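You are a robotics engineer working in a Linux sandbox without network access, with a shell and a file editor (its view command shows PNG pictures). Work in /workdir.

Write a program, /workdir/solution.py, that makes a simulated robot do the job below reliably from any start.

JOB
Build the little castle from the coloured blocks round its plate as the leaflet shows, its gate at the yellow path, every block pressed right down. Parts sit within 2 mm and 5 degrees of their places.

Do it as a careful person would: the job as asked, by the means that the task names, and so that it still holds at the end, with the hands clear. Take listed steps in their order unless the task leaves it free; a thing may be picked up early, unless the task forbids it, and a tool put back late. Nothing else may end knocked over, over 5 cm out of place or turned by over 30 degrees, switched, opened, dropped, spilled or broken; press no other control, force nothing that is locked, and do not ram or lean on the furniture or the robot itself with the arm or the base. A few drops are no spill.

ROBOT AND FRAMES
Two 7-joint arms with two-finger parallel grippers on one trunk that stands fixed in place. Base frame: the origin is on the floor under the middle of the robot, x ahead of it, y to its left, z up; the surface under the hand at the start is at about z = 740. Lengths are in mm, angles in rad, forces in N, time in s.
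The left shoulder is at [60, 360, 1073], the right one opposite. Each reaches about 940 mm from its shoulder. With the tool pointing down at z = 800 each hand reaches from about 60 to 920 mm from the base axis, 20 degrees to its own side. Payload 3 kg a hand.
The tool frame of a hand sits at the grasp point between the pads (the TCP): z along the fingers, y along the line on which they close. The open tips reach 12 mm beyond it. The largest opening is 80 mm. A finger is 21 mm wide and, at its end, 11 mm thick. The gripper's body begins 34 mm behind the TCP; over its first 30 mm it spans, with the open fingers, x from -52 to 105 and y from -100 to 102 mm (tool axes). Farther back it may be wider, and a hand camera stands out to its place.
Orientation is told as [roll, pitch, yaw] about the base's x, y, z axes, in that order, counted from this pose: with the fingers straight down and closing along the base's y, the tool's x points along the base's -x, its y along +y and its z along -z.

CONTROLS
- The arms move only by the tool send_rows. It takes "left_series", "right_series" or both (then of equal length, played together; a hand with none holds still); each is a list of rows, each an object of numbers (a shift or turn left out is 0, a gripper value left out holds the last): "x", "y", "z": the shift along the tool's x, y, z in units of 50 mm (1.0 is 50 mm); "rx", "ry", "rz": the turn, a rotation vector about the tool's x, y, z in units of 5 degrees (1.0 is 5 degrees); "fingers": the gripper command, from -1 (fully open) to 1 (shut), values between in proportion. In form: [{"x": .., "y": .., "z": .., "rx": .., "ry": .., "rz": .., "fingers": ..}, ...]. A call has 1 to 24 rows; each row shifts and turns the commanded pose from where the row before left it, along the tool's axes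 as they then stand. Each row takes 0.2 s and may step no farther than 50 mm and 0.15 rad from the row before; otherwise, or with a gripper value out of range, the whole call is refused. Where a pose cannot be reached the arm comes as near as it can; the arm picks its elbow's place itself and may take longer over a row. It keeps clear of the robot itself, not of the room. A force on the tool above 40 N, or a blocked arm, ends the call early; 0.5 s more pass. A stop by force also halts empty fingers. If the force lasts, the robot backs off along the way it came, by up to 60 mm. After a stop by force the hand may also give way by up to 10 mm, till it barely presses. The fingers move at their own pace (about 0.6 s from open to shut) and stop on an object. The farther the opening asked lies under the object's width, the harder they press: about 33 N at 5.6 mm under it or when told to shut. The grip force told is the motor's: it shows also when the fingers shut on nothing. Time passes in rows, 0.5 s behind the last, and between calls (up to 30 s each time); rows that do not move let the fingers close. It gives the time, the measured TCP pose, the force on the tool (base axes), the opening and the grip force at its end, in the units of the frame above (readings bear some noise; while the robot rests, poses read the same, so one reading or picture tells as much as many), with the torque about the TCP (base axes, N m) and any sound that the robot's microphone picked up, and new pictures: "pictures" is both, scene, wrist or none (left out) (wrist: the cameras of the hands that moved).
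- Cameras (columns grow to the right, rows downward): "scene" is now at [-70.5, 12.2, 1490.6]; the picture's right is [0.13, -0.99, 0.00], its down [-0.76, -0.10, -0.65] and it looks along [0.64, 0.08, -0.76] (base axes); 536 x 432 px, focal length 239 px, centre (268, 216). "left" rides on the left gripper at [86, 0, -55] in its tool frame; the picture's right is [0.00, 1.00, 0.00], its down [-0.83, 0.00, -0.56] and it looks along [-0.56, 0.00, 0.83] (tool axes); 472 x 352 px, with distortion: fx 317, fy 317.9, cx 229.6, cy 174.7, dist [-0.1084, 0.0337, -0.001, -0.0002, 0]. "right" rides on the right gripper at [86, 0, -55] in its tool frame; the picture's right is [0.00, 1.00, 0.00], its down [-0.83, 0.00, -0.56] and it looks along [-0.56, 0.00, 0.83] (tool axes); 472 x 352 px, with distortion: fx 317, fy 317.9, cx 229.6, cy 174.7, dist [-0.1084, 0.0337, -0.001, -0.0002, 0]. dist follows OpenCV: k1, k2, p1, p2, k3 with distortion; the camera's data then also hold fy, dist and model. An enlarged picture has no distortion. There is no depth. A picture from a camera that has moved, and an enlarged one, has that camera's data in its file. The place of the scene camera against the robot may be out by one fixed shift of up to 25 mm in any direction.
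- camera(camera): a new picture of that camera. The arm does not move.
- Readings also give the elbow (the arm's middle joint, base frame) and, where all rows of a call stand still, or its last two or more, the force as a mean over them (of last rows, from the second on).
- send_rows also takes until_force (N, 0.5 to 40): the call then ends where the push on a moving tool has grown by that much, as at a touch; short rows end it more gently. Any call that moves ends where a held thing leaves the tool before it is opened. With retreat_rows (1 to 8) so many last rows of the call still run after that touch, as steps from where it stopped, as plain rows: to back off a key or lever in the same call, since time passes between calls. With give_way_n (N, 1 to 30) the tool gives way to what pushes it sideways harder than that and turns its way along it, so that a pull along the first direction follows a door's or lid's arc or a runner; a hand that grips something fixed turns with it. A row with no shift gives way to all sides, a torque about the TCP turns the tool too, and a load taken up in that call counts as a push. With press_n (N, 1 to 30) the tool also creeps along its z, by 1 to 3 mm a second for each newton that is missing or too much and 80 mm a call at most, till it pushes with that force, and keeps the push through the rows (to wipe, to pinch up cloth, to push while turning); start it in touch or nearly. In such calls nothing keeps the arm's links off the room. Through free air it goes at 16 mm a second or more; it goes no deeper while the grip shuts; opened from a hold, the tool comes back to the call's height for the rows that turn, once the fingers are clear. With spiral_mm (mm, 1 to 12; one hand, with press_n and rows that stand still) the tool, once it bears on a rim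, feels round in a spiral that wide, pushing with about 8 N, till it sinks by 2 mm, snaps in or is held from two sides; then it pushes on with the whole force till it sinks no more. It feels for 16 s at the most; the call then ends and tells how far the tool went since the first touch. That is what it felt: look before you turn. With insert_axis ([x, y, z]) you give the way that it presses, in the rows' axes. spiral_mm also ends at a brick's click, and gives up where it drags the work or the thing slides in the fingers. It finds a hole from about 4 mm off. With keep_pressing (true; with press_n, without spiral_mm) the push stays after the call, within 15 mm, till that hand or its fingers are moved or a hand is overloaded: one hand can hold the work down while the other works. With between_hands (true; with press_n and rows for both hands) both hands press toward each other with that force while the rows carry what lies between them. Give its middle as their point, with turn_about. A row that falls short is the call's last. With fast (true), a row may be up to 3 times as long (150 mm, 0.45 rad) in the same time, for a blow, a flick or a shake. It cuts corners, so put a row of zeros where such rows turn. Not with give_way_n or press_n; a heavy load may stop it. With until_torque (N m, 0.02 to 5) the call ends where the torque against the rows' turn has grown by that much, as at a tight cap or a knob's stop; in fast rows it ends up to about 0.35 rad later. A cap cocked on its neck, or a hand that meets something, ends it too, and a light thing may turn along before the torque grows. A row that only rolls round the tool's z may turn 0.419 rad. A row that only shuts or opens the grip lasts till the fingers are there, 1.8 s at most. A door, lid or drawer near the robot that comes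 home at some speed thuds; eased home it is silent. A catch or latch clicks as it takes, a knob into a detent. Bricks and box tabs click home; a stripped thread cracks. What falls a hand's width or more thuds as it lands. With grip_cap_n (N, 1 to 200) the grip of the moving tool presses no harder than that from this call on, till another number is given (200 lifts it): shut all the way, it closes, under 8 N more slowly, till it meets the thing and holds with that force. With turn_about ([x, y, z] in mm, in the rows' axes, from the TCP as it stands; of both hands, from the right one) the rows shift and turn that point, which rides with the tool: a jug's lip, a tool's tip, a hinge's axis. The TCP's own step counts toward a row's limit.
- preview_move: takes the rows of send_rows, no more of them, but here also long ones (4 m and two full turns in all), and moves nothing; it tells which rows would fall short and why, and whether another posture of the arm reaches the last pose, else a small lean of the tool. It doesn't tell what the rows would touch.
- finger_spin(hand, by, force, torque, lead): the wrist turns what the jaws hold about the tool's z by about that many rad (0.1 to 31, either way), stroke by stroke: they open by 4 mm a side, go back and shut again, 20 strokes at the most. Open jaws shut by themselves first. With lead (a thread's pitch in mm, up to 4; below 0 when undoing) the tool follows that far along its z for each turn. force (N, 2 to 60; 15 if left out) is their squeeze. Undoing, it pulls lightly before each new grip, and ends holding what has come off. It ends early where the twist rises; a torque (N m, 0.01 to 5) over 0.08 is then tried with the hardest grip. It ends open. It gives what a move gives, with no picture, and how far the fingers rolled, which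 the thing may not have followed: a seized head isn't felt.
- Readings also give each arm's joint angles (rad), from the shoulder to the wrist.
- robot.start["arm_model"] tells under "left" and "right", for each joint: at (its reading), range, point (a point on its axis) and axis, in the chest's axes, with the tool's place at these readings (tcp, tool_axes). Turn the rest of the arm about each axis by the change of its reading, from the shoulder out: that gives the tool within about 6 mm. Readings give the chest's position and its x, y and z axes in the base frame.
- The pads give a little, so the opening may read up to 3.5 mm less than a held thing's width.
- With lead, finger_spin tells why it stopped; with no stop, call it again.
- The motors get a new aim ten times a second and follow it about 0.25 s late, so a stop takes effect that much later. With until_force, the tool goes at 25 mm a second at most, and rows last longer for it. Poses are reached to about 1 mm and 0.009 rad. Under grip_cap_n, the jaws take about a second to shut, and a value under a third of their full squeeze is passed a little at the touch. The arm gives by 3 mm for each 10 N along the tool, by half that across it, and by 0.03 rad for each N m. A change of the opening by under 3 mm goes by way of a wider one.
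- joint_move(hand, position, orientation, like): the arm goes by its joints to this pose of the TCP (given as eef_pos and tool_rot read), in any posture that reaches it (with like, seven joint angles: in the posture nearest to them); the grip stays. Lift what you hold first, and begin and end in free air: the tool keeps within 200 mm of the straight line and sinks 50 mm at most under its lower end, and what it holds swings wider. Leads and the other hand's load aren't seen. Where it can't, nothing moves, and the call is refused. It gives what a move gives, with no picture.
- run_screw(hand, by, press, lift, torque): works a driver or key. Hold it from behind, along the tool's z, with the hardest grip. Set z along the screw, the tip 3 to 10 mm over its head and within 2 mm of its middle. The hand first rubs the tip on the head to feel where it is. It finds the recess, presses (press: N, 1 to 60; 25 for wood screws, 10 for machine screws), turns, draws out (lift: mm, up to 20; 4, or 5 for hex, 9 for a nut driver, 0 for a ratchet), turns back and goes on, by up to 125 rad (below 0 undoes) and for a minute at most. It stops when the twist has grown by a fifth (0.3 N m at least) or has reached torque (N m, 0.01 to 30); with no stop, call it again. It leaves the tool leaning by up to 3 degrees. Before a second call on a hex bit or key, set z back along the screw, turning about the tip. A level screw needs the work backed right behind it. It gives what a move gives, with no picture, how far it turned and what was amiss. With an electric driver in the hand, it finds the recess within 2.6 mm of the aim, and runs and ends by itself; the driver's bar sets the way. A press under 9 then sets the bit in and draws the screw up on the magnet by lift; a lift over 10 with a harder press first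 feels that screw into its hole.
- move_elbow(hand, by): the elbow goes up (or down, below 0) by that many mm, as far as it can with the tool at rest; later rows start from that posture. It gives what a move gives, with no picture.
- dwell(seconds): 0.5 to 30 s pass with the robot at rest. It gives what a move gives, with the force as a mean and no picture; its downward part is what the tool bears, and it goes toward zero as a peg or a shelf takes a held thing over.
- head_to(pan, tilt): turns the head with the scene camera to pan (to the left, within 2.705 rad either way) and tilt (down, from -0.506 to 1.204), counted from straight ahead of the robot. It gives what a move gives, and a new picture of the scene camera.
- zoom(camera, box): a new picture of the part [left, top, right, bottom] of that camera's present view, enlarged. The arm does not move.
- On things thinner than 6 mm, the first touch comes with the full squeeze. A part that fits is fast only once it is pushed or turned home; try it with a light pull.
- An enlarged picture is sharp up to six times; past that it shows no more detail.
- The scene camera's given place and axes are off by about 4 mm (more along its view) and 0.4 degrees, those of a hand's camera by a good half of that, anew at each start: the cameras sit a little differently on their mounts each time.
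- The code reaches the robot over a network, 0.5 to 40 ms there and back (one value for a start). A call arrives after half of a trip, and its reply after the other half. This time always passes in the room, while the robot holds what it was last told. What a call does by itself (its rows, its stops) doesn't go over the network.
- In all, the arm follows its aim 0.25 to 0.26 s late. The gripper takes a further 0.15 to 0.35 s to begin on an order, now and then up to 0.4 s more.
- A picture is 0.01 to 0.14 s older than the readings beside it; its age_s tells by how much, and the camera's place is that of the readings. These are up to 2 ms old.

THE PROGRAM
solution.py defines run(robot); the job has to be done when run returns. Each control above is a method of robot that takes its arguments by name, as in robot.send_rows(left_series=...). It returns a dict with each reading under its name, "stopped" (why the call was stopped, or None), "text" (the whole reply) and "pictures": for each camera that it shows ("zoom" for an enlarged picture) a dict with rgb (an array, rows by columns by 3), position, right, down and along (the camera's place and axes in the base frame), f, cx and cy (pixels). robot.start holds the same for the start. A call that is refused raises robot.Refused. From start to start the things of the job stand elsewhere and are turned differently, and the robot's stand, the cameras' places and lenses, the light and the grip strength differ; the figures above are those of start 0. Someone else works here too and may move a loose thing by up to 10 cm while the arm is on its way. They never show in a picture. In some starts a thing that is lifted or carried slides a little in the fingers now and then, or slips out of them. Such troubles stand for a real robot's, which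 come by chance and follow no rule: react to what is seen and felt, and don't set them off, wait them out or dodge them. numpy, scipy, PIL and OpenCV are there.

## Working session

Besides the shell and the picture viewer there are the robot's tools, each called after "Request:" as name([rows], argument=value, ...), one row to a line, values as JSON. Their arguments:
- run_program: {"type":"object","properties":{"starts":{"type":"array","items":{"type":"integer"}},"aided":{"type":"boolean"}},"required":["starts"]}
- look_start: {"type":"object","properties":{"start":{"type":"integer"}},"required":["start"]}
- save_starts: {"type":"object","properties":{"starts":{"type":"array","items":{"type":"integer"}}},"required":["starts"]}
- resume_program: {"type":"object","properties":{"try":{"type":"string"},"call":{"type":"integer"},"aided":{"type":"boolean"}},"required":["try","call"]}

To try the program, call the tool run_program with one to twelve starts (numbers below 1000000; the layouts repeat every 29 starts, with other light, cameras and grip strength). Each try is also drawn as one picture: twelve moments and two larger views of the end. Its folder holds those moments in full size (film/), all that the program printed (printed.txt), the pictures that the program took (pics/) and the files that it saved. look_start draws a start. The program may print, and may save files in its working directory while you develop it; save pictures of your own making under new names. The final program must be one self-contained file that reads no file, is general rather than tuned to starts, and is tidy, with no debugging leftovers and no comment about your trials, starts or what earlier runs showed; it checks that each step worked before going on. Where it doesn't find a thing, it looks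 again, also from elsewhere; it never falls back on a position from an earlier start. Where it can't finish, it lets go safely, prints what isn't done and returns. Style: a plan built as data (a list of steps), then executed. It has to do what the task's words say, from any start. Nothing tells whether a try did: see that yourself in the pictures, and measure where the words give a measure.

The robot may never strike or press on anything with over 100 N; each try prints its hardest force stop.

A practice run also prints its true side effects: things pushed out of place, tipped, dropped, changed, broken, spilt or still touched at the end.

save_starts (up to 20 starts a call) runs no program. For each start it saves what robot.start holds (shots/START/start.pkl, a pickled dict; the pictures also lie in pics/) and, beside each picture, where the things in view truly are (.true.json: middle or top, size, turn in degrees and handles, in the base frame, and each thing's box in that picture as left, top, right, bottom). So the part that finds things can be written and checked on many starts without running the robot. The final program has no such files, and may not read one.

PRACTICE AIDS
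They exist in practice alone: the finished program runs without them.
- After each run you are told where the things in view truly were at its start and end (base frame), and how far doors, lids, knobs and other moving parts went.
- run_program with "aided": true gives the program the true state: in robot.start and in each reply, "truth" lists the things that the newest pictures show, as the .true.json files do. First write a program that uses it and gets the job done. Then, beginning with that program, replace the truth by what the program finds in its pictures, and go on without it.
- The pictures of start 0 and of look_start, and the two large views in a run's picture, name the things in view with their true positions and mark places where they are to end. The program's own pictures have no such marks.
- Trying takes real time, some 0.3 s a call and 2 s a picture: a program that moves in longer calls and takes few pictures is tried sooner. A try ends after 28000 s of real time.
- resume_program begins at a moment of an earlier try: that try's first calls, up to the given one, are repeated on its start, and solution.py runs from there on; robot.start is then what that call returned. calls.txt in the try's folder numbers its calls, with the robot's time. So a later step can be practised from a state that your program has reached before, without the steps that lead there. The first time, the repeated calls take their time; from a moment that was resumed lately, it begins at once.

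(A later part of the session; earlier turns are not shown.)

```bash
cd /workdir && cat src/c_arm.py src/d_world.py
```

```text
# ---------------------------------------------------------------- the arms

NOMINAL_MOUNT = frame((86, 0, -55), turn((0, -0.597, 0)) @ turn((0, 0, np.pi / 2)))
UPPER_ARM, FOREARM, FOREARM_KINK, WRIST_OFFSET, HAND_LENGTH = 326.6, 392.8, 0.212, 88.0, 207.0
OPEN = 80.0
STEEPEST = 1.3  # lean of the tool
ALOFT = 1070.0  # at this height a hand near its shoulder is far from all on the table

# stretch: from the shoulder; bend: how far the hand is from folding outward; roll: from the middle of its range.
Wrist = namedtuple("Wrist", "centre axis stretch bend roll")


def finger_shape(gap):
    """Both fingers in the tool's frame: each a tip and a shank that flares outward."""
    inner = gap / 2
    tip = corners((-10.5, inner, -5), (10.5, inner + 13, 12))
    shank = np.array([(x, inner + y, z) for x in (-10.5, 10.5)
                      for y, z in ((7, -3), (13, -3), (26, -25), (26, -36), (12, -36))], float)
    return [part * (1, side, 1) for part in (tip, shank) for side in (1, -1)]


@lru_cache(None)
def hand_spheres(gap):
    """The hand as spheres (x, y, z, radius) in the tool's frame."""
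    groups = []
    for part in finger_shape(gap):
        between = (part[:, None] + part[None]).reshape(-1, 3) / 2
        groups.append((np.unique(between, axis=0), 0))
    groups += [(surface((-30, -94, -42), (30, 94, -42), 16), 8),
               (surface((-39, -88, -60), (35, 88, -60), 26), 14),
               (surface((-35, -82, -86), (33, 82, -86), 34), 20),
               (surface((-45, -14, -53), (-45, 14, -53), 14), 9),
               (surface((82, -5, -68), (96, 5, -52), 16), 13),
               (np.array([(40, 0, -90), (62, 0, -77)]), 13),
               (np.array([(0, 0, z) for z in (-120, -160, -200, -250)]), 60),
               (np.array([(52, 52, -135), (52, -52, -135), (-52, 52, -135), (-52, -52, -135)]), 36)]
    return np.vstack([np.c_[points, np.full(len(points), radius)] for points, radius in groups])


class Arm:
    """One arm: where it is, where it was told to be, and how it gets elsewhere."""

    def __init__(self, robot, name):
        self.robot, self.name = robot, name
        self.side = 1 if name == "left" else -1
        self.shoulder = np.array([60.0, 360.0 * self.side, 1073.0])
        self.rest = frame((320, 480 * self.side, ALOFT), pointing_down(0, 0, 0))
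        self.mount = NOMINAL_MOUNT
        self.gains = white_balance(robot.start["pictures"][name])
        self.load = None  # the block in the fingers, posed in the tool's frame
        self.read(robot.start)
        self.aim = self.tool

    def read(self, reply):
        self.tool = frame(reply[self.name + "_eef_pos"], pointing_down(*reply[self.name + "_tool_rot"]))
        self.gap = reply[self.name + "_finger_gap"]
        self.joints = reply[self.name + "_joint angles"]

    def look(self):
        return Picture(self.robot.camera(camera=self.name)["pictures"][self.name], self.gains, self)

    def angles(self, pose):
        """The tool's lean from straight down, its yaw as the wrist counts it, and the middle of that range."""
        lean = unit(cross(DOWN, pose[:3, 2])) * lean_of(pose)
        upright = turn(-lean) @ pose[:3, :3]
        outward = pose[:3, 3] - self.shoulder
        middle = np.arctan2(outward[1], outward[0]) - self.side * np.pi / 4
        return lean, middle + wrap(np.arctan2(-upright[0, 1], upright[1, 1]) - middle), middle

    def wrist(self, pose):
        """The wrist's state for a pose of the tool, with the elbow up."""
        along = pose[:3, 2]
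        behind = pose[:3, 3] - HAND_LENGTH * along
        sideways = unit(cross(behind - self.shoulder, DOWN))
        offset = unit(cross(sideways, along))
        for _ in range(2):
            line = behind + WRIST_OFFSET * offset - self.shoulder
            stretch = np.sqrt(line @ line)
            corner = np.arccos(min((FOREARM ** 2 + stretch ** 2 - UPPER_ARM ** 2) / (2 * FOREARM * stretch), 1))
            forearm = turn(sideways * (corner + FOREARM_KINK)) @ line / stretch
            inward = cross(sideways, forearm)
            bend = along @ inward, along @ sideways
            offset = unit(cross(cross(forearm, max(bend[0], 0.35) * inward + bend[1] * sideways), along))
        roll = np.arctan2(cross(pose[:3, 0], offset) @ along, pose[:3, 0] @ offset)
        return Wrist(self.shoulder + line, cross(along, offset), stretch,
                     bend[0] - min(abs(bend[1]), 0.4), wrap(roll + self.side * np.pi / 4))

    def reaches(self, pose, slack=0.0):
        wrist = self.wrist(pose)
        return (225 - slack < wrist.stretch < 710 + slack and wrist.bend > -0.2 - slack / 50
                and abs(wrist.roll) < 2.65 + slack / 50 and lean_of(pose) < STEEPEST + slack / 50)

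    def spheres(self, pose, gap, load=None):
        """The hand, its load, the wrist's fork and the lowest place of the forearm, with the tool at this pose."""
        local = hand_spheres(round(gap))
        if load is not None:
            local = np.vstack([local, np.pad(load.points(), ((0, 0), (0, 1)))])
        wrist = self.wrist(pose)
        fork = wrist.centre + np.outer((-85, 85), wrist.axis)
        forearm = wrist.centre + np.outer(np.linspace(0, 0.5, 6), self.shoulder - wrist.centre)
        radii = np.r_[local[:, 3], np.full(2, 55 + 50 * lean_of(pose)), np.full(6, 65)]
        return np.c_[np.vstack([transform(pose, local[:, :3]), fork, forearm]), radii]

    def between(self, start, goal, shares):
        """Poses on the straight way from start to goal, turning the way that the wrist allows."""
        (lean, yaw, _), (goal_lean, goal_yaw, _) = self.angles(start), self.angles(goal)
        return [frame(start[:3, 3] + share * (goal[:3, 3] - start[:3, 3]),
                      turn(lean + share * (goal_lean - lean)) @ pointing_down(0, 0, yaw + share * (goal_yaw - yaw)))
                for share in shares]

    def steps(self, start, goal, length, angle):
        """How many steps of this length and angle the way takes."""
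        (lean, yaw, _), (goal_lean, goal_yaw, _) = self.angles(start), self.angles(goal)
        turning = np.linalg.norm(goal_lean - lean) + abs(goal_yaw - yaw)
        return int(np.ceil(max(np.linalg.norm(goal[:3, 3] - start[:3, 3]) / length, turning / angle, 1)))

    def way(self, start, goal, length, angle):
        count = self.steps(start, goal, length, angle)
        return self.between(start, goal, np.arange(1, count + 1) / count)

    def rows(self, poses):
        rows = []
        for before, after in zip([self.aim] + poses, poses):
            step = inverse(before) @ after
            numbers = np.r_[step[:3, 3] / 50, np.degrees(turn_vector(step[:3, :3])) / 5]
            rows.append(dict(zip(("x", "y", "z", "rx", "ry", "rz"), numbers.round(6).tolist())))
        return rows

    def can_follow(self, stations):
        """Whether the robot says that it can pass through these poses in turn."""
        poses = []
        for start, goal in zip([self.aim] + stations, stations):
            poses += self.way(start, goal, 400, 1.2)
        try:
            reply = self.robot.preview_move(**{self.name + "_series": self.rows(poses[:24])})
        except self.robot.Refused:
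            return True
        return "fall short" not in reply["text"]

    def send(self, poses, gap=None, **options):
        """Run through the poses, one a row. Gives the reason if the robot stopped early."""
        for first in range(0, len(poses), 24):
            batch = poses[first:first + 24]
            rows = self.rows(batch)
            if gap is not None:
                rows[0]["fingers"] = 1 - 2 * min(gap, OPEN) / OPEN
            reply = self.robot.send_rows(**{self.name + "_series": rows}, **options)
            self.read(reply)
            short = "out of reach" in reply["text"]
            self.aim = self.tool if reply["stopped"] or short else batch[-1]
            if reply["stopped"] or short:
                return reply["stopped"] or "a pose is out of reach"
        return None

    def move(self, goal, gap=None):
        """Go straight to a pose through free air, starting and ending gently."""
        count = self.steps(self.aim, goal, 31, 0.093) + 1
        shares = np.arange(1, count + 1) / count
        reason = self.send(self.between(self.aim, goal, shares ** 2 * (3 - 2 * shares)), gap)
        if reason:
            raise Mishap(reason)
        if apart(self.tool, goal)[0] > 5:
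            self.aim = self.tool

    def trim(self, goal, tolerance):
        """Bring the measured pose over the goal."""
        for _ in range(3):
            shift, error = goal[:3, 3] - self.tool[:3, 3], turn_vector(goal[:3, :3] @ self.tool[:3, :3].T)
            angle = np.linalg.norm(error)
            if np.hypot(*shift[:2]) < tolerance and angle < 0.018 * tolerance:
                break
            share = 1.0 if angle > 0.02 else 0.5 if angle > 0.006 else 0.0
            self.move(frame(self.aim[:3, 3] + shift * (1, 1, 0), turn(share * error) @ self.aim[:3, :3]))

    def feel(self, direction, stages, force):
        """Advance by stages of (distance, step) till the push has grown by force. Gives whether it did."""
        marks = np.cumsum(np.concatenate([
            np.full(int(np.ceil(distance / step)), distance / np.ceil(distance / step)) for distance, step in stages]))
        reason = self.send([frame(mark * np.array(direction)) @ self.aim for mark in marks], until_force=force)
        if reason and "force" not in reason:
            raise Mishap(reason)
        return bool(reason)

    def fingers(self, gap):
        self.send([self.aim], gap)

    def twist(self):
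        """How far the elbow has wandered to one side."""
        return abs(self.joints[2])

    def cramped(self):
        """Whether the arm is at the end of its reach or of a joint."""
        ranges = np.array(self.robot.start["arm_model"][self.name]["range"])
        return np.abs(ranges.T - self.joints).min() < 0.03 or not self.reaches(self.aim, 6)

    def aloft(self, goal):
        """A pose high up between the shoulder and the goal, where the arm may swing freely."""
        outward = (goal[:3, 3] - self.shoulder)[:2]
        x, y = self.shoulder[:2] + outward * min(480 / np.linalg.norm(outward), 1)
        _, yaw, middle = self.angles(goal)
        return frame((x, y, ALOFT), pointing_down(0, 0, np.clip(yaw, middle - 2.4, middle + 2.4)))

    def untwist(self, goal):
        """Swing to a pose aloft, if the robot will, with the elbow over the line from the shoulder to the hand."""
        outward = goal[:3, 3] - self.shoulder
        azimuth, yaw = np.arctan2(outward[1], outward[0]), self.angles(goal)[1]
        like = [-self.side * azimuth, -0.6, 0, 2.6, 0, 1.1, self.side * (yaw - azimuth)]
        try:
            reply = self.robot.joint_move(hand=self.name, position=goal[:3, 3].tolist(),
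                                          orientation=[0, 0, float(wrap(yaw))], like=[float(angle) for angle in like])
        except self.robot.Refused:
            return
        self.read(reply)
        self.aim = self.tool if reply["stopped"] else goal
        if reply["stopped"]:
            raise Mishap(reply["stopped"])

    def escape(self):
        """Work the hand straight up, bit by bit if need be, and swing into an easy posture there."""
        for _ in range(20):
            if self.aim[2, 3] < ALOFT - 20:
                self.send(self.way(self.aim, lifted(self.aim, ALOFT - self.aim[2, 3]), 20, 1))
        self.untwist(self.aloft(self.aim))


# ---------------------------------------------------------------- the table

ASIDE, BEHIND = 710.0, 510.0  # how far from the plate's middle the arms may go

# Views of the plate for calibration: yaw from the way out of the shoulder, pitch, distance.
PLATE_VIEWS = [(0.0, 0.45, 340), (1.2, 0.0, 300), (-1.3, 0.2, 300), (-2.7, 0.4, 300)]
# Rounds of views of the table, as places in the plate's frame. The later ones serve if a block is missing.
TABLE_VIEWS = [[(x, y) for y, xs in ((390, (0, 220)), (130, (220, 0)), (-130, (0, 220)), (-390, (220, 0))) for x in xs],
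               [(x, y) for y in (480, 240, 0, -240, -480) for x in (-110, 110, 320)]]

# Views of a block that has fallen: yaw from the middle of the wrist's range, pitch.
STRAY_VIEWS = [(-2.4, -0.15), (-1.2, -0.15), (0.0, -0.15), (0.6, 0.55), (1.2, -0.15), (2.4, -0.15)]


class Site:
    """What stands on the table, and safe ways for the hands among it."""

    def __init__(self, robot):
        self.robot = robot
        self.arms = [Arm(robot, "left"), Arm(robot, "right")]
        self.plate = self.leaflet = None
        self.table = None  # its outline
        self.loose, self.built = [], []
        self.bumps = []  # grips on the way to which the hand met something
        self.calibrated = self.surveyed = False

    def seat(self, slot):
        """The block of a slot, in its place."""
        back = slot.runs == "back"
        middle = (slot.studs - 1) / 2
        x = FIRST_ROW + PITCH * (slot.row + middle * back)
        y = PITCH * (3.5 - slot.column - middle * (not back))
        return Block(slot.colour, slot.studs, self.plate @ level(x, y, COURSE * slot.course, 0 if back else np.pi / 2))

    def fixtures(self):
        boxes = [(frame(), (200, -1500, 0), (1500, 1500, TABLE_Z))]
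        if self.plate is not None:
            across = stud_places(8)[-1] + STUD_HALF
            boxes += [(self.plate, (-PLATE_HALF[0], -PLATE_HALF[1], -PLATE_THICK), (*PLATE_HALF, 0)),
                      (self.plate, (FIRST_ROW - STUD_HALF, -across, 0),
                       (FIRST_ROW + 3 * PITCH + STUD_HALF, across, HEIGHT - COURSE))]
        if self.leaflet is not None:
            boxes.append((self.leaflet @ spin((0, LEAFLET_LEAN, 0)), (-4, -LEAFLET_HALF - 4, -5),
                          (150, LEAFLET_HALF + 4, LEAFLET_LENGTH + 4)))
        return boxes

    def bounds(self):
        """Beyond the space that the job needs there may be walls."""
        if self.plate is None:
            return []
        x, y = self.plate[:2, 3]
        return [(frame(), (-500, max(y + ASIDE, 620), 0), (1500, 2000, 2000)),
                (frame(), (-500, -2000, 0), (1500, min(y - ASIDE, -620), 2000)),
                (frame(), (x + BEHIND, -2000, 0), (2000, 2000, 2000))]

    def obstacles(self, arm, loose=None, parked=True):
        """All that this arm must keep clear of, with the other hand at its rest or where it is now."""
        other, = without(self.arms, arm)
        other_arm = [(other.rest if parked else other.aim, (-90, -120, -330), (120, 120, 30)),
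                     (frame(other.shoulder), (-170, -170, -350), (170, 170, 400))]
        blocks = self.built + (self.loose if loose is None else loose)
        return Boxes(self.fixtures() + self.bounds() + other_arm + boxes_of(blocks))

    def route(self, arm, start, goal, gap, load=None, parked=True):
        """Stations on a short way up, across and down that has room to spare; None if there is none."""
        obstacles = self.obstacles(arm, parked=parked)

        def room(pose):
            return obstacles.gaps(arm.spheres(pose, gap, load)).min() if arm.reaches(pose, 6) else -np.inf

        def raised(pose, height, inward):
            outward = (pose[:3, 3] - arm.shoulder) * (1, 1, 0)
            inward = min(inward / np.linalg.norm(outward), max(1 - 450 / np.linalg.norm(outward), 0))
            return lifted(frame(-inward * outward) @ pose, max(height - pose[2, 3], 0))

        least = min(room(start) - 2, room(goal) - 2, 8)
        best, lowest = None, np.inf
        for rise, inward in itertools.product((0, 30, 70, 120, 180, 250), (0, 60, 180)):
            height = min(start[2, 3], goal[2, 3]) + rise
            stations = [raised(start, height, inward), raised(goal, height, inward), goal]
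            legs = [(first, second) for first, second in zip([start] + stations, stations) if max(apart(first, second)) > 0.01]
            cost = sum(apart(*leg)[0] for leg in legs)
            for pose in (pose for leg in legs for pose in arm.way(*leg, 25, 0.25)):
                if cost < lowest:
                    free = room(pose)
                    cost += max(35 - free, 0) ** 2 / 6 if free > least else np.inf
            if cost < lowest:
                best, lowest = [second for _, second in legs], cost
        return best

    def follow_route(self, arm, goal, gap):
        stations = self.route(arm, arm.aim, goal, max(arm.gap, gap or 0), arm.load, parked=False)
        if stations is None:
            raise Mishap("no clear way for the %s hand" % arm.name)
        for station in stations:
            arm.move(station, gap)

    def travel(self, arm, goal, gap=None):
        """Take a hand through free air to a pose, with the other one out of the way and the elbow up."""
        self.park(without(self.arms, arm))
        self.follow_route(arm, goal, gap)
        if arm.twist() > 0.9:
            self.follow_route(arm, arm.aloft(goal), gap)
            arm.untwist(arm.aim)
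            self.follow_route(arm, goal, gap)

    def park(self, arms):
        for arm in arms:
            if apart(arm.aim, arm.rest)[0] > 10:
                self.follow_route(arm, arm.rest, OPEN if arm.load is None else None)
                if arm.twist() > 0.15:
                    arm.untwist(arm.rest)

    def view(self, arm, target, distance, yaw, pitch):
        """Pictures of a point: one, from nearer the shoulder if need be, or none."""
        rotation = pointing_down(0, pitch, yaw)
        pose = frame(-rotation @ transform(arm.mount, (0, 0, distance)), rotation)
        axis = np.cross(target - arm.shoulder, (0, 0, 1))
        obstacles = self.obstacles(arm)
        for swing in np.arange(0, 0.8, 0.15):
            goal = frame(target, turn(swing * axis / np.linalg.norm(axis))) @ pose
            if arm.reaches(goal, -10) and obstacles.gaps(arm.spheres(goal, OPEN)).min() > 40:
                self.travel(arm, goal, OPEN)
                return [arm.look()]
        return []

    def margin(self, point):
        """How far a point lies within the table's edge."""
        return cv2.pointPolygonTest(self.table, tuple(point[:2]), True)

    def nearest_arm(self, point):
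        return min(self.arms, key=lambda arm: np.linalg.norm(point - arm.shoulder))

    def find_plate(self):
        """Spot the plate with the head, then measure it and calibrate the hands' cameras on it."""
        self.plate = None
        self.park(self.arms)
        gains = white_balance(self.robot.start["pictures"]["scene"])
        for pan, tilt in ((0, 0.87), (-0.4, 0.8), (0.4, 0.8)):
            picture = Picture(self.robot.head_to(pan=pan, tilt=tilt)["pictures"]["scene"], gains)
            rough = spot_plate(picture, (250, -600), (950, 600))
            if rough is None:
                continue
            for picture in self.view(self.nearest_arm(rough[:3, 3]), rough[:3, 3], 400, heading(rough), 0.45):
                self.plate = spot_plate(picture, rough[:2, 3] - 260, rough[:2, 3] + 260)
            if self.plate is not None:
                break
        else:
            raise Mishap("the plate is not to be seen")
        albums = []
        for arm in self.arms:
            outward = self.plate[:3, 3] - arm.shoulder
            albums.append([picture for yaw, pitch, distance in PLATE_VIEWS for picture in self.view(
                arm, self.plate[:3, 3], distance, np.arctan2(outward[1], outward[0]) + arm.side * yaw, pitch)])
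        self.plate, mounts = calibrate(albums, self.plate)
        for arm, mount in zip(self.arms, mounts):
            arm.mount = mount
        self.calibrated = True

    def missing(self):
        """How many blocks of each kind are neither built in nor known to be loose."""
        return Counter(map(kind, PLAN)) - Counter(map(kind, self.loose + self.built))

    def known(self, blocks):
        """All that has a colour, for telling it from what is unknown."""
        return [(PATH_SHAPE, self.plate, [YELLOW]), (LEAFLET_SHAPE, self.leaflet, COLOURS)] + [
            (block.shape, block.pose, GUISES[block.colour]) for block in blocks]

    def survey(self):
        """Find the leaflet and all loose blocks afresh."""
        pictures = []
        earlier = None if self.table is None else [block for block in self.loose if block.standing()]
        middle = self.plate[:2, 3]
        region = middle - (280, 680), middle + (480, 680)
        for places in TABLE_VIEWS:
            for x, y in places:
                target = transform(self.plate, (x, y, 0))
                pictures += self.view(self.nearest_arm(target), target, 450, heading(self.plate), 0.55)
            leaflet = find_leaflet(pictures, self.plate)
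            self.leaflet = self.leaflet if leaflet is None else leaflet
            if self.leaflet is not None:
                self.loose = find_blocks(pictures, Map(*region, 3.0), Boxes(self.fixtures()), self.built)
                self.find_strays(pictures, Map(*region, 6.0), self.doubtful(pictures, earlier))
                if not self.missing():
                    break
        if self.leaflet is None:
            raise Mishap("the leaflet is not to be seen")
        if self.table is None:
            self.table = find_table(pictures, Map(middle - (PLATE_HALF[0] + 40, 680), region[1], 6.0))
        self.surveyed = True

    def doubtful(self, pictures, earlier):
        """The loose blocks that suit the pictures poorly, weren't there earlier, or are one too many of their kind."""
        wanted = Counter(map(kind, PLAN)) - Counter(map(kind, self.built))
        flaws = {}
        for block in self.loose:
            agreement = match(block, best_views(pictures, block.centre()), without(self.loose + self.built, block))
            new = earlier is not None and not any(
                kind(other) == kind(block) and np.linalg.norm(other.centre() - block.centre()) < 5 for other in earlier)
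            flaws[block] = 1 - agreement.fill + agreement.spill + new
        doubtful = []
        for block in sorted(self.loose, key=flaws.get):
            wanted[kind(block)] -= 1
            if flaws[block] > 0.1 or wanted[kind(block)] < 0:
                doubtful.append(block)
        return doubtful

    def find_strays(self, pictures, grid, doubtful):
        """Look closely at whatever isn't plainly a block that stands on the table."""
        self.loose = [block for block in self.loose if block not in doubtful]
        for colour, _ in list(self.missing().elements()):
            others = self.loose + self.built
            known = self.known(others)
            point = spot_stray(grid, colour, pictures, known)
            if point is None:
                continue
            arm = self.nearest_arm(point)
            middle = arm.angles(frame(point, pointing_down(0, 0, 0)))[2]
            close = [picture for yaw, pitch in STRAY_VIEWS for picture in (
                self.view(arm, point, 280, middle + yaw, pitch) or self.view(arm, point, 380, middle + yaw, pitch + 0.2))]
            close += best_views(pictures, point)[:max(4 - len(close), 0)]
            nearer = spot_stray(Map(point[:2] - 90, point[:2] + 90, 4.0), colour, close, known)
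            sizes = [studs for other, studs in self.missing() if other == colour]
            solids = Boxes(self.fixtures()[:2] + boxes_of(others))
            block = fit_stray(colour, sizes, point if nearer is None else nearer, close, known, solids, others)
            self.loose += [] if block is None else [block]
        for block in doubtful:
            if self.missing()[kind(block)] and not any(
                    other.colour == block.colour and np.linalg.norm(other.centre() - block.centre()) < 30
                    for other in self.loose):
                block.examined = True
                self.loose.append(block)

    def confirm(self, block, picture):
        """Measure a loose block in a close picture, and check that nothing near it has moved."""
        others = without(self.loose + self.built, block)
        measured = settle(block, [picture], (6, 3, 2, 1.2, 1.2), others)
        agreement = match(measured, [picture], others)
        scale = picture.scale(block.centre())
        around = picture.silhouette([corners((-60, -60, -25), (60, 60, 0))], frame(block.centre()))
        strange = np.isin(unexplained(picture, self.known(others + [measured]), 5 * scale), list(COLOURS)) & around
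        if block.examined:
            as_known = agreement.fill > 0.85 and agreement.spill < 0.2
        else:
            as_known = agreement.fill > 0.93 and agreement.spill < 0.05 and strange.sum() < 200 * scale ** 2
        if not as_known or agreement.seen < 300:
            self.loose.remove(block)
            raise Mishap("the block, or something near it, is not where it was")
        block.pose = measured.pose
```

```bash
cd /workdir && cat src/e_build.py
```

```text
# ---------------------------------------------------------------- choosing moves

# An arm takes a block with the tool at grasp (in the block's frame), its fingers this far open
# beforehand, and brings it to the pose goal.
Move = namedtuple("Move", "arm block grasp opening goal")


def symmetries(studs):
    return [spin((0, 0, quarter * np.pi / 2)) for quarter in (range(4) if studs == 1 else (0, 2))]


def width_across(block, grasp):
    return np.abs(grasp[:3, 1]) @ (2 * half_length(block.studs), WIDTH, HEIGHT)


def crowding(arm, pose, gap, obstacles):
    """How tight the way down to a pose is; infinite if it is blocked or out of reach."""
    if not (arm.reaches(pose) and arm.reaches(backed(pose, HOVER))):
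        return np.inf
    gaps = np.min([obstacles.gaps(arm.spheres(backed(pose, height), gap)) for height in (0, 15, 40)], 0)
    wrist = arm.wrist(pose)
    strain = max(wrist.stretch - 660, 0) + 60 * max(abs(wrist.roll) - 2, 0) + 100 * max(0.2 - wrist.bend, 0)
    return (np.maximum(14 - gaps, 0) ** 2).sum() + strain if gaps.min() > 2 else np.inf


def rate_grasp(site, arm, block, grasp, obstacles):
    """The cost of a grasp, and the opening of the fingers with which it is least."""
    grip = block.pose @ grasp
    openings = {min(width_across(block, grasp) + 2 * margin, OPEN) for margin in (4, 7, 12)}
    cost, opening = min((crowding(arm, grip, opening, obstacles), opening) for opening in openings)
    bumps = sum(distance < 12 and angle < 0.25 for distance, angle in (apart(grip, bump) for bump in site.bumps))
    return cost + 500 * bumps if bumps < 2 else np.inf, opening


def direct_moves(site, block, seat, blocks):
    """The (cost, move) pairs that take an upright block straight to its seat among these blocks."""
    moves = []
    offsets = [offset for offset in (0, 8, -8, 16, -16, 30, -30) if abs(offset) < half_length(block.studs) - 14]
    for arm in site.arms if block.standing() else []:
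        obstacles = site.obstacles(arm, blocks)
        for offset, symmetry in itertools.product(offsets, symmetries(block.studs)):
            grasp = symmetry @ frame((offset, 0, GRIP_HEIGHT), pointing_down(0, 0, 0))
            at_block, opening = rate_grasp(site, arm, block, grasp, obstacles)
            for goal in [seat.pose @ other for other in symmetries(block.studs) if at_block < np.inf]:
                turning = abs(arm.angles(block.pose @ grasp)[1] - arm.angles(goal @ grasp)[1])
                cost = at_block + crowding(arm, goal @ grasp, WIDTH + 10, obstacles) + offset ** 2 / 3 + 5 * turning
                if cost < np.inf:
                    moves.append((cost, Move(arm, block, grasp, opening, goal)))
    return moves


def feasible(site, move):
    """Whether there is a clear way for a move that the arm can follow."""
    arm = move.arm
    grip, release = move.block.pose @ move.grasp, move.goal @ move.grasp
    there = site.route(arm, arm.aim, backed(grip, HOVER), move.opening)
    onward = site.route(arm, backed(grip, HOVER), lifted(release, HOVER), move.opening)
    return there is not None and onward is not None and arm.can_follow(there + [grip] + onward + [release])


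def cheapest(moves, count):
    return sorted((pair for pair in moves if pair[0] < np.inf), key=lambda pair: pair[0])[:count]


def first_feasible(site, moves):
    for _, move in cheapest(moves, 12):
        site.park(without(site.arms, move.arm))
        if feasible(site, move):
            return move
    return None


def seating_move(site, seat, blocks):
    """The best move that takes one of these blocks straight to a seat, if there is any."""
    side = np.sign(round(transform(inverse(site.plate), seat.centre())[1])) * site.plate[:3, 1]
    return first_feasible(site, [(cost - side @ block.centre(), move) for block in blocks
                                 for cost, move in direct_moves(site, block, seat, site.loose)])


@lru_cache(None)
def any_grasps(studs):
    """Grasps from all sides on each pair of faces that the fingers can span."""
    end = half_length(studs) - 12
    spots = {0: [(0, y, z) for y in (-8, 0, 8) for z in (8, 20, 32)] if studs <= 2 else [],
             1: [(x, 0, z) for x in (0, end, -end) for z in (8, 20, 32)],
             2: [(x, y, HEIGHT / 2) for x in stud_places(studs) for y in (-3, 3)]}
    grasps = []
    for axis, sign, angle in itertools.product(range(3), (1, -1), np.radians(np.arange(0, 360, 7.5))):
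        closing = sign * np.eye(3)[axis]
        along = turn(closing * angle) @ np.eye(3)[axis - 1]
        rotation = np.c_[cross(closing, along), closing, along]
        grasps += [frame(spot - PAD_CENTRE * along, rotation) for spot in spots[axis]]
    return np.array(grasps)


def above_table(studs, pose):
    """Which of any_grasps come from above and keep the hand off the table, with the block at this pose."""
    heights, hand = pose[2] @ any_grasps(studs), hand_spheres(round(WIDTH))
    lowest = (heights[:, :3] @ hand[:, :3].T + heights[:, 3:] - hand[:, 3]).min(1)
    return (lowest > TABLE_Z + 2) & (-heights[:, 2] > np.cos(STEEPEST))


def grips(site, arm, block, rest, blocks):
    """The (cost, move) pairs that take a block up from among these blocks so that it can be given this rest."""
    obstacles = site.obstacles(arm, blocks)
    for grasp in any_grasps(block.studs)[above_table(block.studs, block.pose) & above_table(block.studs, rest)]:
        cost, opening = rate_grasp(site, arm, block, grasp, obstacles)
        if cost < np.inf:
            lean = max(lean_of(block.pose @ grasp), lean_of(rest @ grasp))
            off_centre = np.linalg.norm(grasp[:3, 3] - (0, 0, COURSE / 2))
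            yield cost + 60 * lean ** 2 + off_centre, Move(arm, block, grasp, opening, None)


def rests_within(studs, remoteness):
    """The ways of resting that are no more remote than this, the nearest to upright first."""
    rests = sorted((Block(None, studs, rest) for rest in resting(studs)), key=Block.remoteness)
    return [rest.pose for rest in rests if rest.remoteness() <= remoteness]


def handy(site, block, others):
    """Whether a block can go on from where it lies.

    A fallen one must allow a grip that tilts it toward upright. An upright one must be able
    to go straight to the last seat of its kind when the castle has grown that far.
    """
    if not block.standing():
        return any(any(grips(site, arm, block, rest, others + [block]))
                   for rest in rests_within(block.studs, block.remoteness() - 1) for arm in site.arms)
    last = max(number for number, slot in enumerate(PLAN) if kind(slot) == kind(block))
    castle = [site.seat(slot) for slot in PLAN[len(site.built):last]]
    return bool(direct_moves(site, block, site.seat(PLAN[last]), castle + others + [block]))


def free_spots(site, arm, others, near, wanted_room, shunned):
    """Places on the table within an arm's reach that have room around them, the best first."""
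    points = Map(site.table.min((0, 1)), site.table.max((0, 1)), 20.0).points(TABLE_Z + 5).reshape(-1, 3)
    room = Boxes(site.fixtures()[1:] + boxes_of(others)).distance(points)
    margin = np.array([site.margin(point) for point in points])
    radius = np.linalg.norm((points - arm.shoulder)[:, :2], axis=1)
    merit = np.minimum(room, wanted_room) + 0.4 * np.minimum(margin, 150) - 0.06 * np.linalg.norm(points - near, axis=1)
    fitting = (room > 30) & (margin > MARGIN) & (radius > 300) & (radius < 740)
    for block in shunned:
        fitting &= np.linalg.norm(points - block.centre(), axis=1) > 220
    spots = []
    for point in points[fitting][np.argsort(-merit[fitting])]:
        if len(spots) < 14 and all(np.linalg.norm(point - spot) > 60 for spot in spots):
            spots.append(point)
    return spots


def set_downs(site, moves, rest, near, choosy, shunned=()):
    """Spot by spot, the (cost, move) pairs that complete moves of one arm and block by resting it there.

    If choosy, only so that the block is handy. The spots lie well away from the shunned blocks.
    """
    arm, block = moves[0][1][:2]
    others = without(site.loose, block)
    for spot in free_spots(site, arm, others, near, 85 if block.standing() else 150, shunned):
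        options = []
        for yaw in np.radians(np.arange(0, 360, 30)):
            placed = block.at(level(*spot[:2], 0, yaw) @ rest)
            shift = np.linalg.norm(placed.centre() - block.centre())
            if shift < 25 or site.obstacles(arm, others).distances(placed.points())[1:].min() < 15:
                continue
            obstacles = site.obstacles(arm, others + [placed])
            rated = cheapest([(cost + crowding(arm, placed.pose @ move.grasp, release_gap(move), obstacles),
                               move._replace(goal=placed.pose)) for cost, move in moves], 12)
            if rated and (not choosy or handy(site, placed, others)):
                options += rated
        if options:
            yield options


def release_gap(move):
    return min(width_across(move.block, move.grasp) + 12, OPEN)


def relay(site, block, shunned=()):
    """A move that sets a block down where it is handy, as nearly upright as can be; else one that at least tilts it."""
    arms = sorted(site.arms, key=lambda arm: np.linalg.norm(block.centre() - arm.shoulder))
    for choosy, remoteness in ((True, block.remoteness()), (False, block.remoteness() - 1)):
        for rest, arm in itertools.product(rests_within(block.studs, remoteness), arms):
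            moves = cheapest(grips(site, arm, block, rest, site.loose), 20)
            for options in set_downs(site, moves, rest, block.centre(), choosy, shunned) if moves else []:
                move = first_feasible(site, options)
                if move:
                    return move
    return None


def blockers(site, block):
    """The loose blocks that bar grips on this one, first those that do so alone."""
    groups = []
    for rest, arm in itertools.product(rests_within(block.studs, block.remoteness()), site.arms):
        for _, move in cheapest(grips(site, arm, block, rest, [block]), 40):
            hand = np.vstack([arm.spheres(backed(block.pose @ move.grasp, height), release_gap(move)) for height in (0, 40)])
            groups.append([other for other in without(site.loose, block) if Boxes(other.boxes()).gaps(hand).min() < 4])
    return list(dict.fromkeys(other for group in sorted(groups, key=len) for other in group))


def way_out(site, block):
    """A shift that takes a block into the open, an arm to drag it, and the tool's pose on the block's top."""
    others = without(site.loose, block)
    fixed, loose = Boxes(site.fixtures()[2:] + boxes_of(site.built)), Boxes(site.fixtures()[2:] + boxes_of(others))
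    top = np.r_[block.centre()[:2], block.points()[:, 2].max()]
    yaws, shifts = np.radians(np.arange(0, 360, 15)), []
    for shift in DRAG * np.c_[np.cos(yaws), np.sin(yaws), 0 * yaws]:
        track = [block.points() + share * shift for share in (0, 0.1, 0.3, 0.6, 1)]
        rooms, gaps = ([solids.distance(points).min() for points in track] for solids in (fixed, loose))
        if site.margin(top + shift) > MARGIN and min(rooms) > min(rooms[0] - 3, 10):
            shifts.append((-np.minimum(rooms, 90).sum() - np.minimum(gaps, 20).sum(), shift))
    for _, shift in cheapest(shifts, 6):
        options = []
        for arm in site.arms:
            obstacles = site.obstacles(arm, others)
            for lean, yaw in itertools.product((0, 0.25, 0.5, 0.75), yaws):
                rotation = turn(lean * unit(cross(shift, DOWN))) @ pointing_down(0, 0, yaw)
                tool = frame(top - FINGER_REACH * rotation[:, 2], rotation)
                cost = sum(crowding(arm, frame(share * shift) @ tool, 0, obstacles) for share in (0, 0.5, 1))
                options.append((cost + 60 * lean, (shift, arm, tool)))
        for _, option in cheapest(options, 1):
            return option
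    return None


# ---------------------------------------------------------------- making moves

def let_go(arm, opening, height=HOVER):
    arm.fingers(opening)
    arm.load = None
    arm.move(backed(arm.aim, height))


def pick(site, move):
    arm, block = move.arm, move.block
    site.travel(arm, backed(block.pose @ move.grasp, HOVER), move.opening)
    site.confirm(block, arm.look())
    grip = block.pose @ move.grasp
    arm.move(backed(grip, 50))
    arm.trim(backed(grip, 50), 1.0)
    if arm.feel(way_in(grip), [(50, 5)], 6):
        site.bumps.append(grip)
        let_go(arm, move.opening)
        raise Mishap("the fingers met something on their way down")
    arm.fingers(0)
    if not -3.5 < arm.gap - width_across(block, move.grasp) < 1.5:
        let_go(arm, move.opening)
        raise Mishap("the fingers did not close on the block")
    site.loose.remove(block)
    arm.load = block.at(frame((inverse(arm.tool) @ grip)[:3, 3] * (1, 0, 1)) @ inverse(move.grasp))
    arm.move(backed(arm.aim, HOVER))


def measure_load(arm):
    """Find how the block sits in the fingers. Gives whether that worked."""
    load = fit_held(arm.load, arm.look())
    arm.load = load or arm.load
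    return load is not None


def put_down(site, arm, goal):
    """Set the load on the table."""
    site.travel(arm, lifted(goal @ inverse(arm.load.pose), HOVER))
    measure_load(arm)
    arm.move(lifted(goal @ inverse(arm.load.pose), 50))
    if not arm.feel(DOWN, [(42, 5), (20, 1.25)], 4):
        raise Mishap("the table is not where it should be")
    placed = arm.load.at(goal)
    as_planned = apart(arm.tool @ arm.load.pose, goal)[0] < 6
    let_go(arm, min(arm.gap + 12, OPEN))
    site.loose.append(placed)
    if not as_planned:
        raise Mishap("the block came down on something")


def shy_of_neighbours(site, seat):
    """A small shift that takes a block clear of those that it will touch in its course."""
    shift = np.zeros(3)
    points = seat.points()
    for other in site.built:
        body = Boxes(other.boxes()[:1])
        for way in np.vstack([site.plate[:3, :2].T, -site.plate[:3, :2].T]):
            beside = abs(other.pose[2, 3] - seat.pose[2, 3]) < 5 and body.distance(points).min() < 2
            shift += 3.5 * way * (beside and body.distance(points + 3.5 * way).min() > 3.5)
    return shift


def press_on(site, arm, seat):
    """Press the load onto the studs of its seat, trying a little to either end if it rides on them."""
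    site.travel(arm, lifted(seat.pose @ inverse(arm.load.pose), HOVER))
    shy = frame(shy_of_neighbours(site, seat))
    for offset in (0, 0, 2.5, -2.5):
        if not measure_load(arm):
            raise Mishap("the block is not in the fingers as it should be")
        seated = seat.pose @ inverse(arm.load.pose) @ frame((offset, 0, 0))
        arm.move(lifted(shy @ seated, 62))
        if not arm.feel(DOWN, [(37, 5)], 6):
            arm.trim(lifted(seated, 25), 0.5)
            arm.feel(DOWN, [(21, 2.6), (17, 1.25)], PRESS_FORCE)
        if 6 < arm.tool[2, 3] - seated[2, 3] < 14:
            arm.feel(DOWN, [(24, 1.25)], FIRM_FORCE)
        height = arm.tool[2, 3] - seated[2, 3]
        if height < 9:
            return
        arm.move(lifted(arm.aim, HOVER - height))
    raise Mishap("the block does not go onto its studs")


def tamp(site):
    """Press on the newest block's end studs with the shut fingers, and check by their height that it is right down."""
    seat = site.built[-1]
    tools = [seat.pose @ symmetry @ frame((0, 0, HEIGHT + FINGER_REACH), pointing_down(0, 0, 0))
             for symmetry in symmetries(seat.studs)]
    arm, tool = min(itertools.product(site.arms, tools), key=lambda pair: (
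        not pair[0].reaches(pair[1], 6), np.dot(apart(pair[0].aim, pair[1]), (1, 100))))
    if apart(arm.aim, tool)[0] > 60:
        site.travel(arm, lifted(tool, 45))
    for force in (PRESS_FORCE + 6, FIRM_FORCE):
        heights = []
        for place in sorted(set(stud_places(seat.studs)[[0, -1]])):
            top = frame(place * seat.pose[:3, 0]) @ tool
            arm.move(lifted(top, 14), 0)
            arm.feel(DOWN, [(9, 3), (20, 1.25)], force)
            heights.append(arm.tool[2, 3] - top[2, 3])
            arm.move(lifted(top, 20))
        if max(heights) < 1:
            break
    arm.move(lifted(tool, 45), WIDTH + 10)
    if np.abs(heights).max() > 1.8:
        site.built.pop()
        raise Mishap("the block does not sit right down in its place")


def drag(site, shift, arm, tool):
    """Slide a block along with the shut fingers pressed on its top."""
    site.surveyed = False
    site.travel(arm, backed(tool, HOVER), 0)
    if arm.feel(way_in(tool), [(HOVER - 10, 5), (25, 1.25)], 4):
        reason = arm.send(arm.way(arm.aim, frame(shift) @ arm.aim, 5, 1), press_n=5, insert_axis=(DOWN @ tool[:3, :3]).tolist())
        arm.aim = arm.tool
        if reason:
            raise Mishap(reason)
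    arm.move(backed(arm.aim, HOVER))


def free_up(site, block):
    """Make a move toward having a block handy: relay it, relay one that is in the way, or drag it. Gives whether it did."""
    move = relay(site, block)
    for other in [] if move else blockers(site, block)[:4]:
        move = move or relay(site, other, [block])
    if move:
        pick(site, move)
        put_down(site, move.arm, move.goal)
        return True
    way = way_out(site, block)
    if way:
        drag(site, *way)
    return way is not None


def in_trouble(site, block):
    """Whether a block has fallen, or stands where the growing castle would hem it in."""
    near = Boxes(site.fixtures()[1:2]).distance(block.centre()[None])[0] < 110
    return not block.standing() or (near and not handy(site, block, []))


def advance(site, seat):
    """Make one move toward filling a seat."""
    if any(free_up(site, block) for block in site.loose if in_trouble(site, block)):
        return
    blocks = [block for block in site.loose if kind(block) == kind(seat)]
    move = seating_move(site, seat, blocks)
    if move:
        pick(site, move)
        press_on(site, move.arm, move.block.at(move.goal))
        site.built.append(move.block.at(move.goal))
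        let_go(move.arm, WIDTH + 10, 60)
    elif not any(free_up(site, block) for block in sorted(blocks, key=lambda block: apart(block.pose, seat.pose)[0])):
        raise Mishap("the hands can't get at the block" if blocks else "no such block is to be seen")


def free_hand(site, arm):
    """Back a hand off, and set down whatever it still holds."""
    if arm.tool[2, 3] < arm.rest[2, 3] - 50:
        arm.send(arm.way(arm.aim, lifted(arm.aim, 40), 10, 1))
    if arm.cramped():
        arm.escape()
    if arm.load is not None and arm.gap < WIDTH - 8:
        arm.load = None
    if arm.load is not None:
        moves = [(0, Move(arm, arm.load, inverse(arm.load.pose), arm.gap, None))]
        for rest in rests_within(arm.load.studs, 2):
            for options in set_downs(site, moves, rest, arm.tool[:3, 3], False):
                return put_down(site, arm, cheapest(options, 1)[0][1].goal)
        raise Mishap("there is no place to set the block down")


def prepare(site):
    """See to it that the hands are free and that the table is known."""
    if not site.surveyed:
        for arm in site.arms:
            free_hand(site, arm)
        if not site.calibrated:
            site.find_plate()
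        site.survey()


def fill(site, slot):
    """Fill the next slot, with whatever moves that takes. Gives whether that worked."""
    before, mishaps = len(site.built), 0
    for _ in range(MOVES):
        try:
            prepare(site)
            if len(site.built) == before:
                advance(site, site.seat(slot))
            if len(site.built) > before:
                tamp(site)
                return True
        except (Mishap, site.robot.Refused) as error:
            print("Step %d, %s: %s." % (slot.step, describe(slot), error))
            site.surveyed = False
            mishaps += 1
            if mishaps == MISHAPS:
                break
    return False


def describe(slot):
    return "%s %d-stud block" % (COLOURS[slot.colour], slot.studs)


def clear_hands(site):
    for arm in site.arms:
        try:
            free_hand(site, arm)
            site.park([arm])
        except (Mishap, site.robot.Refused) as error:
            print("The %s hand is not at its rest: %s." % (arm.name, error))


def run(robot):
    site = Site(robot)
    undone = list(itertools.dropwhile(lambda slot: fill(site, slot), PLAN))
    clear_hands(site)
    for slot in undone:
        print("Not done: step %d, %s." % (slot.step, describe(slot)))
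```

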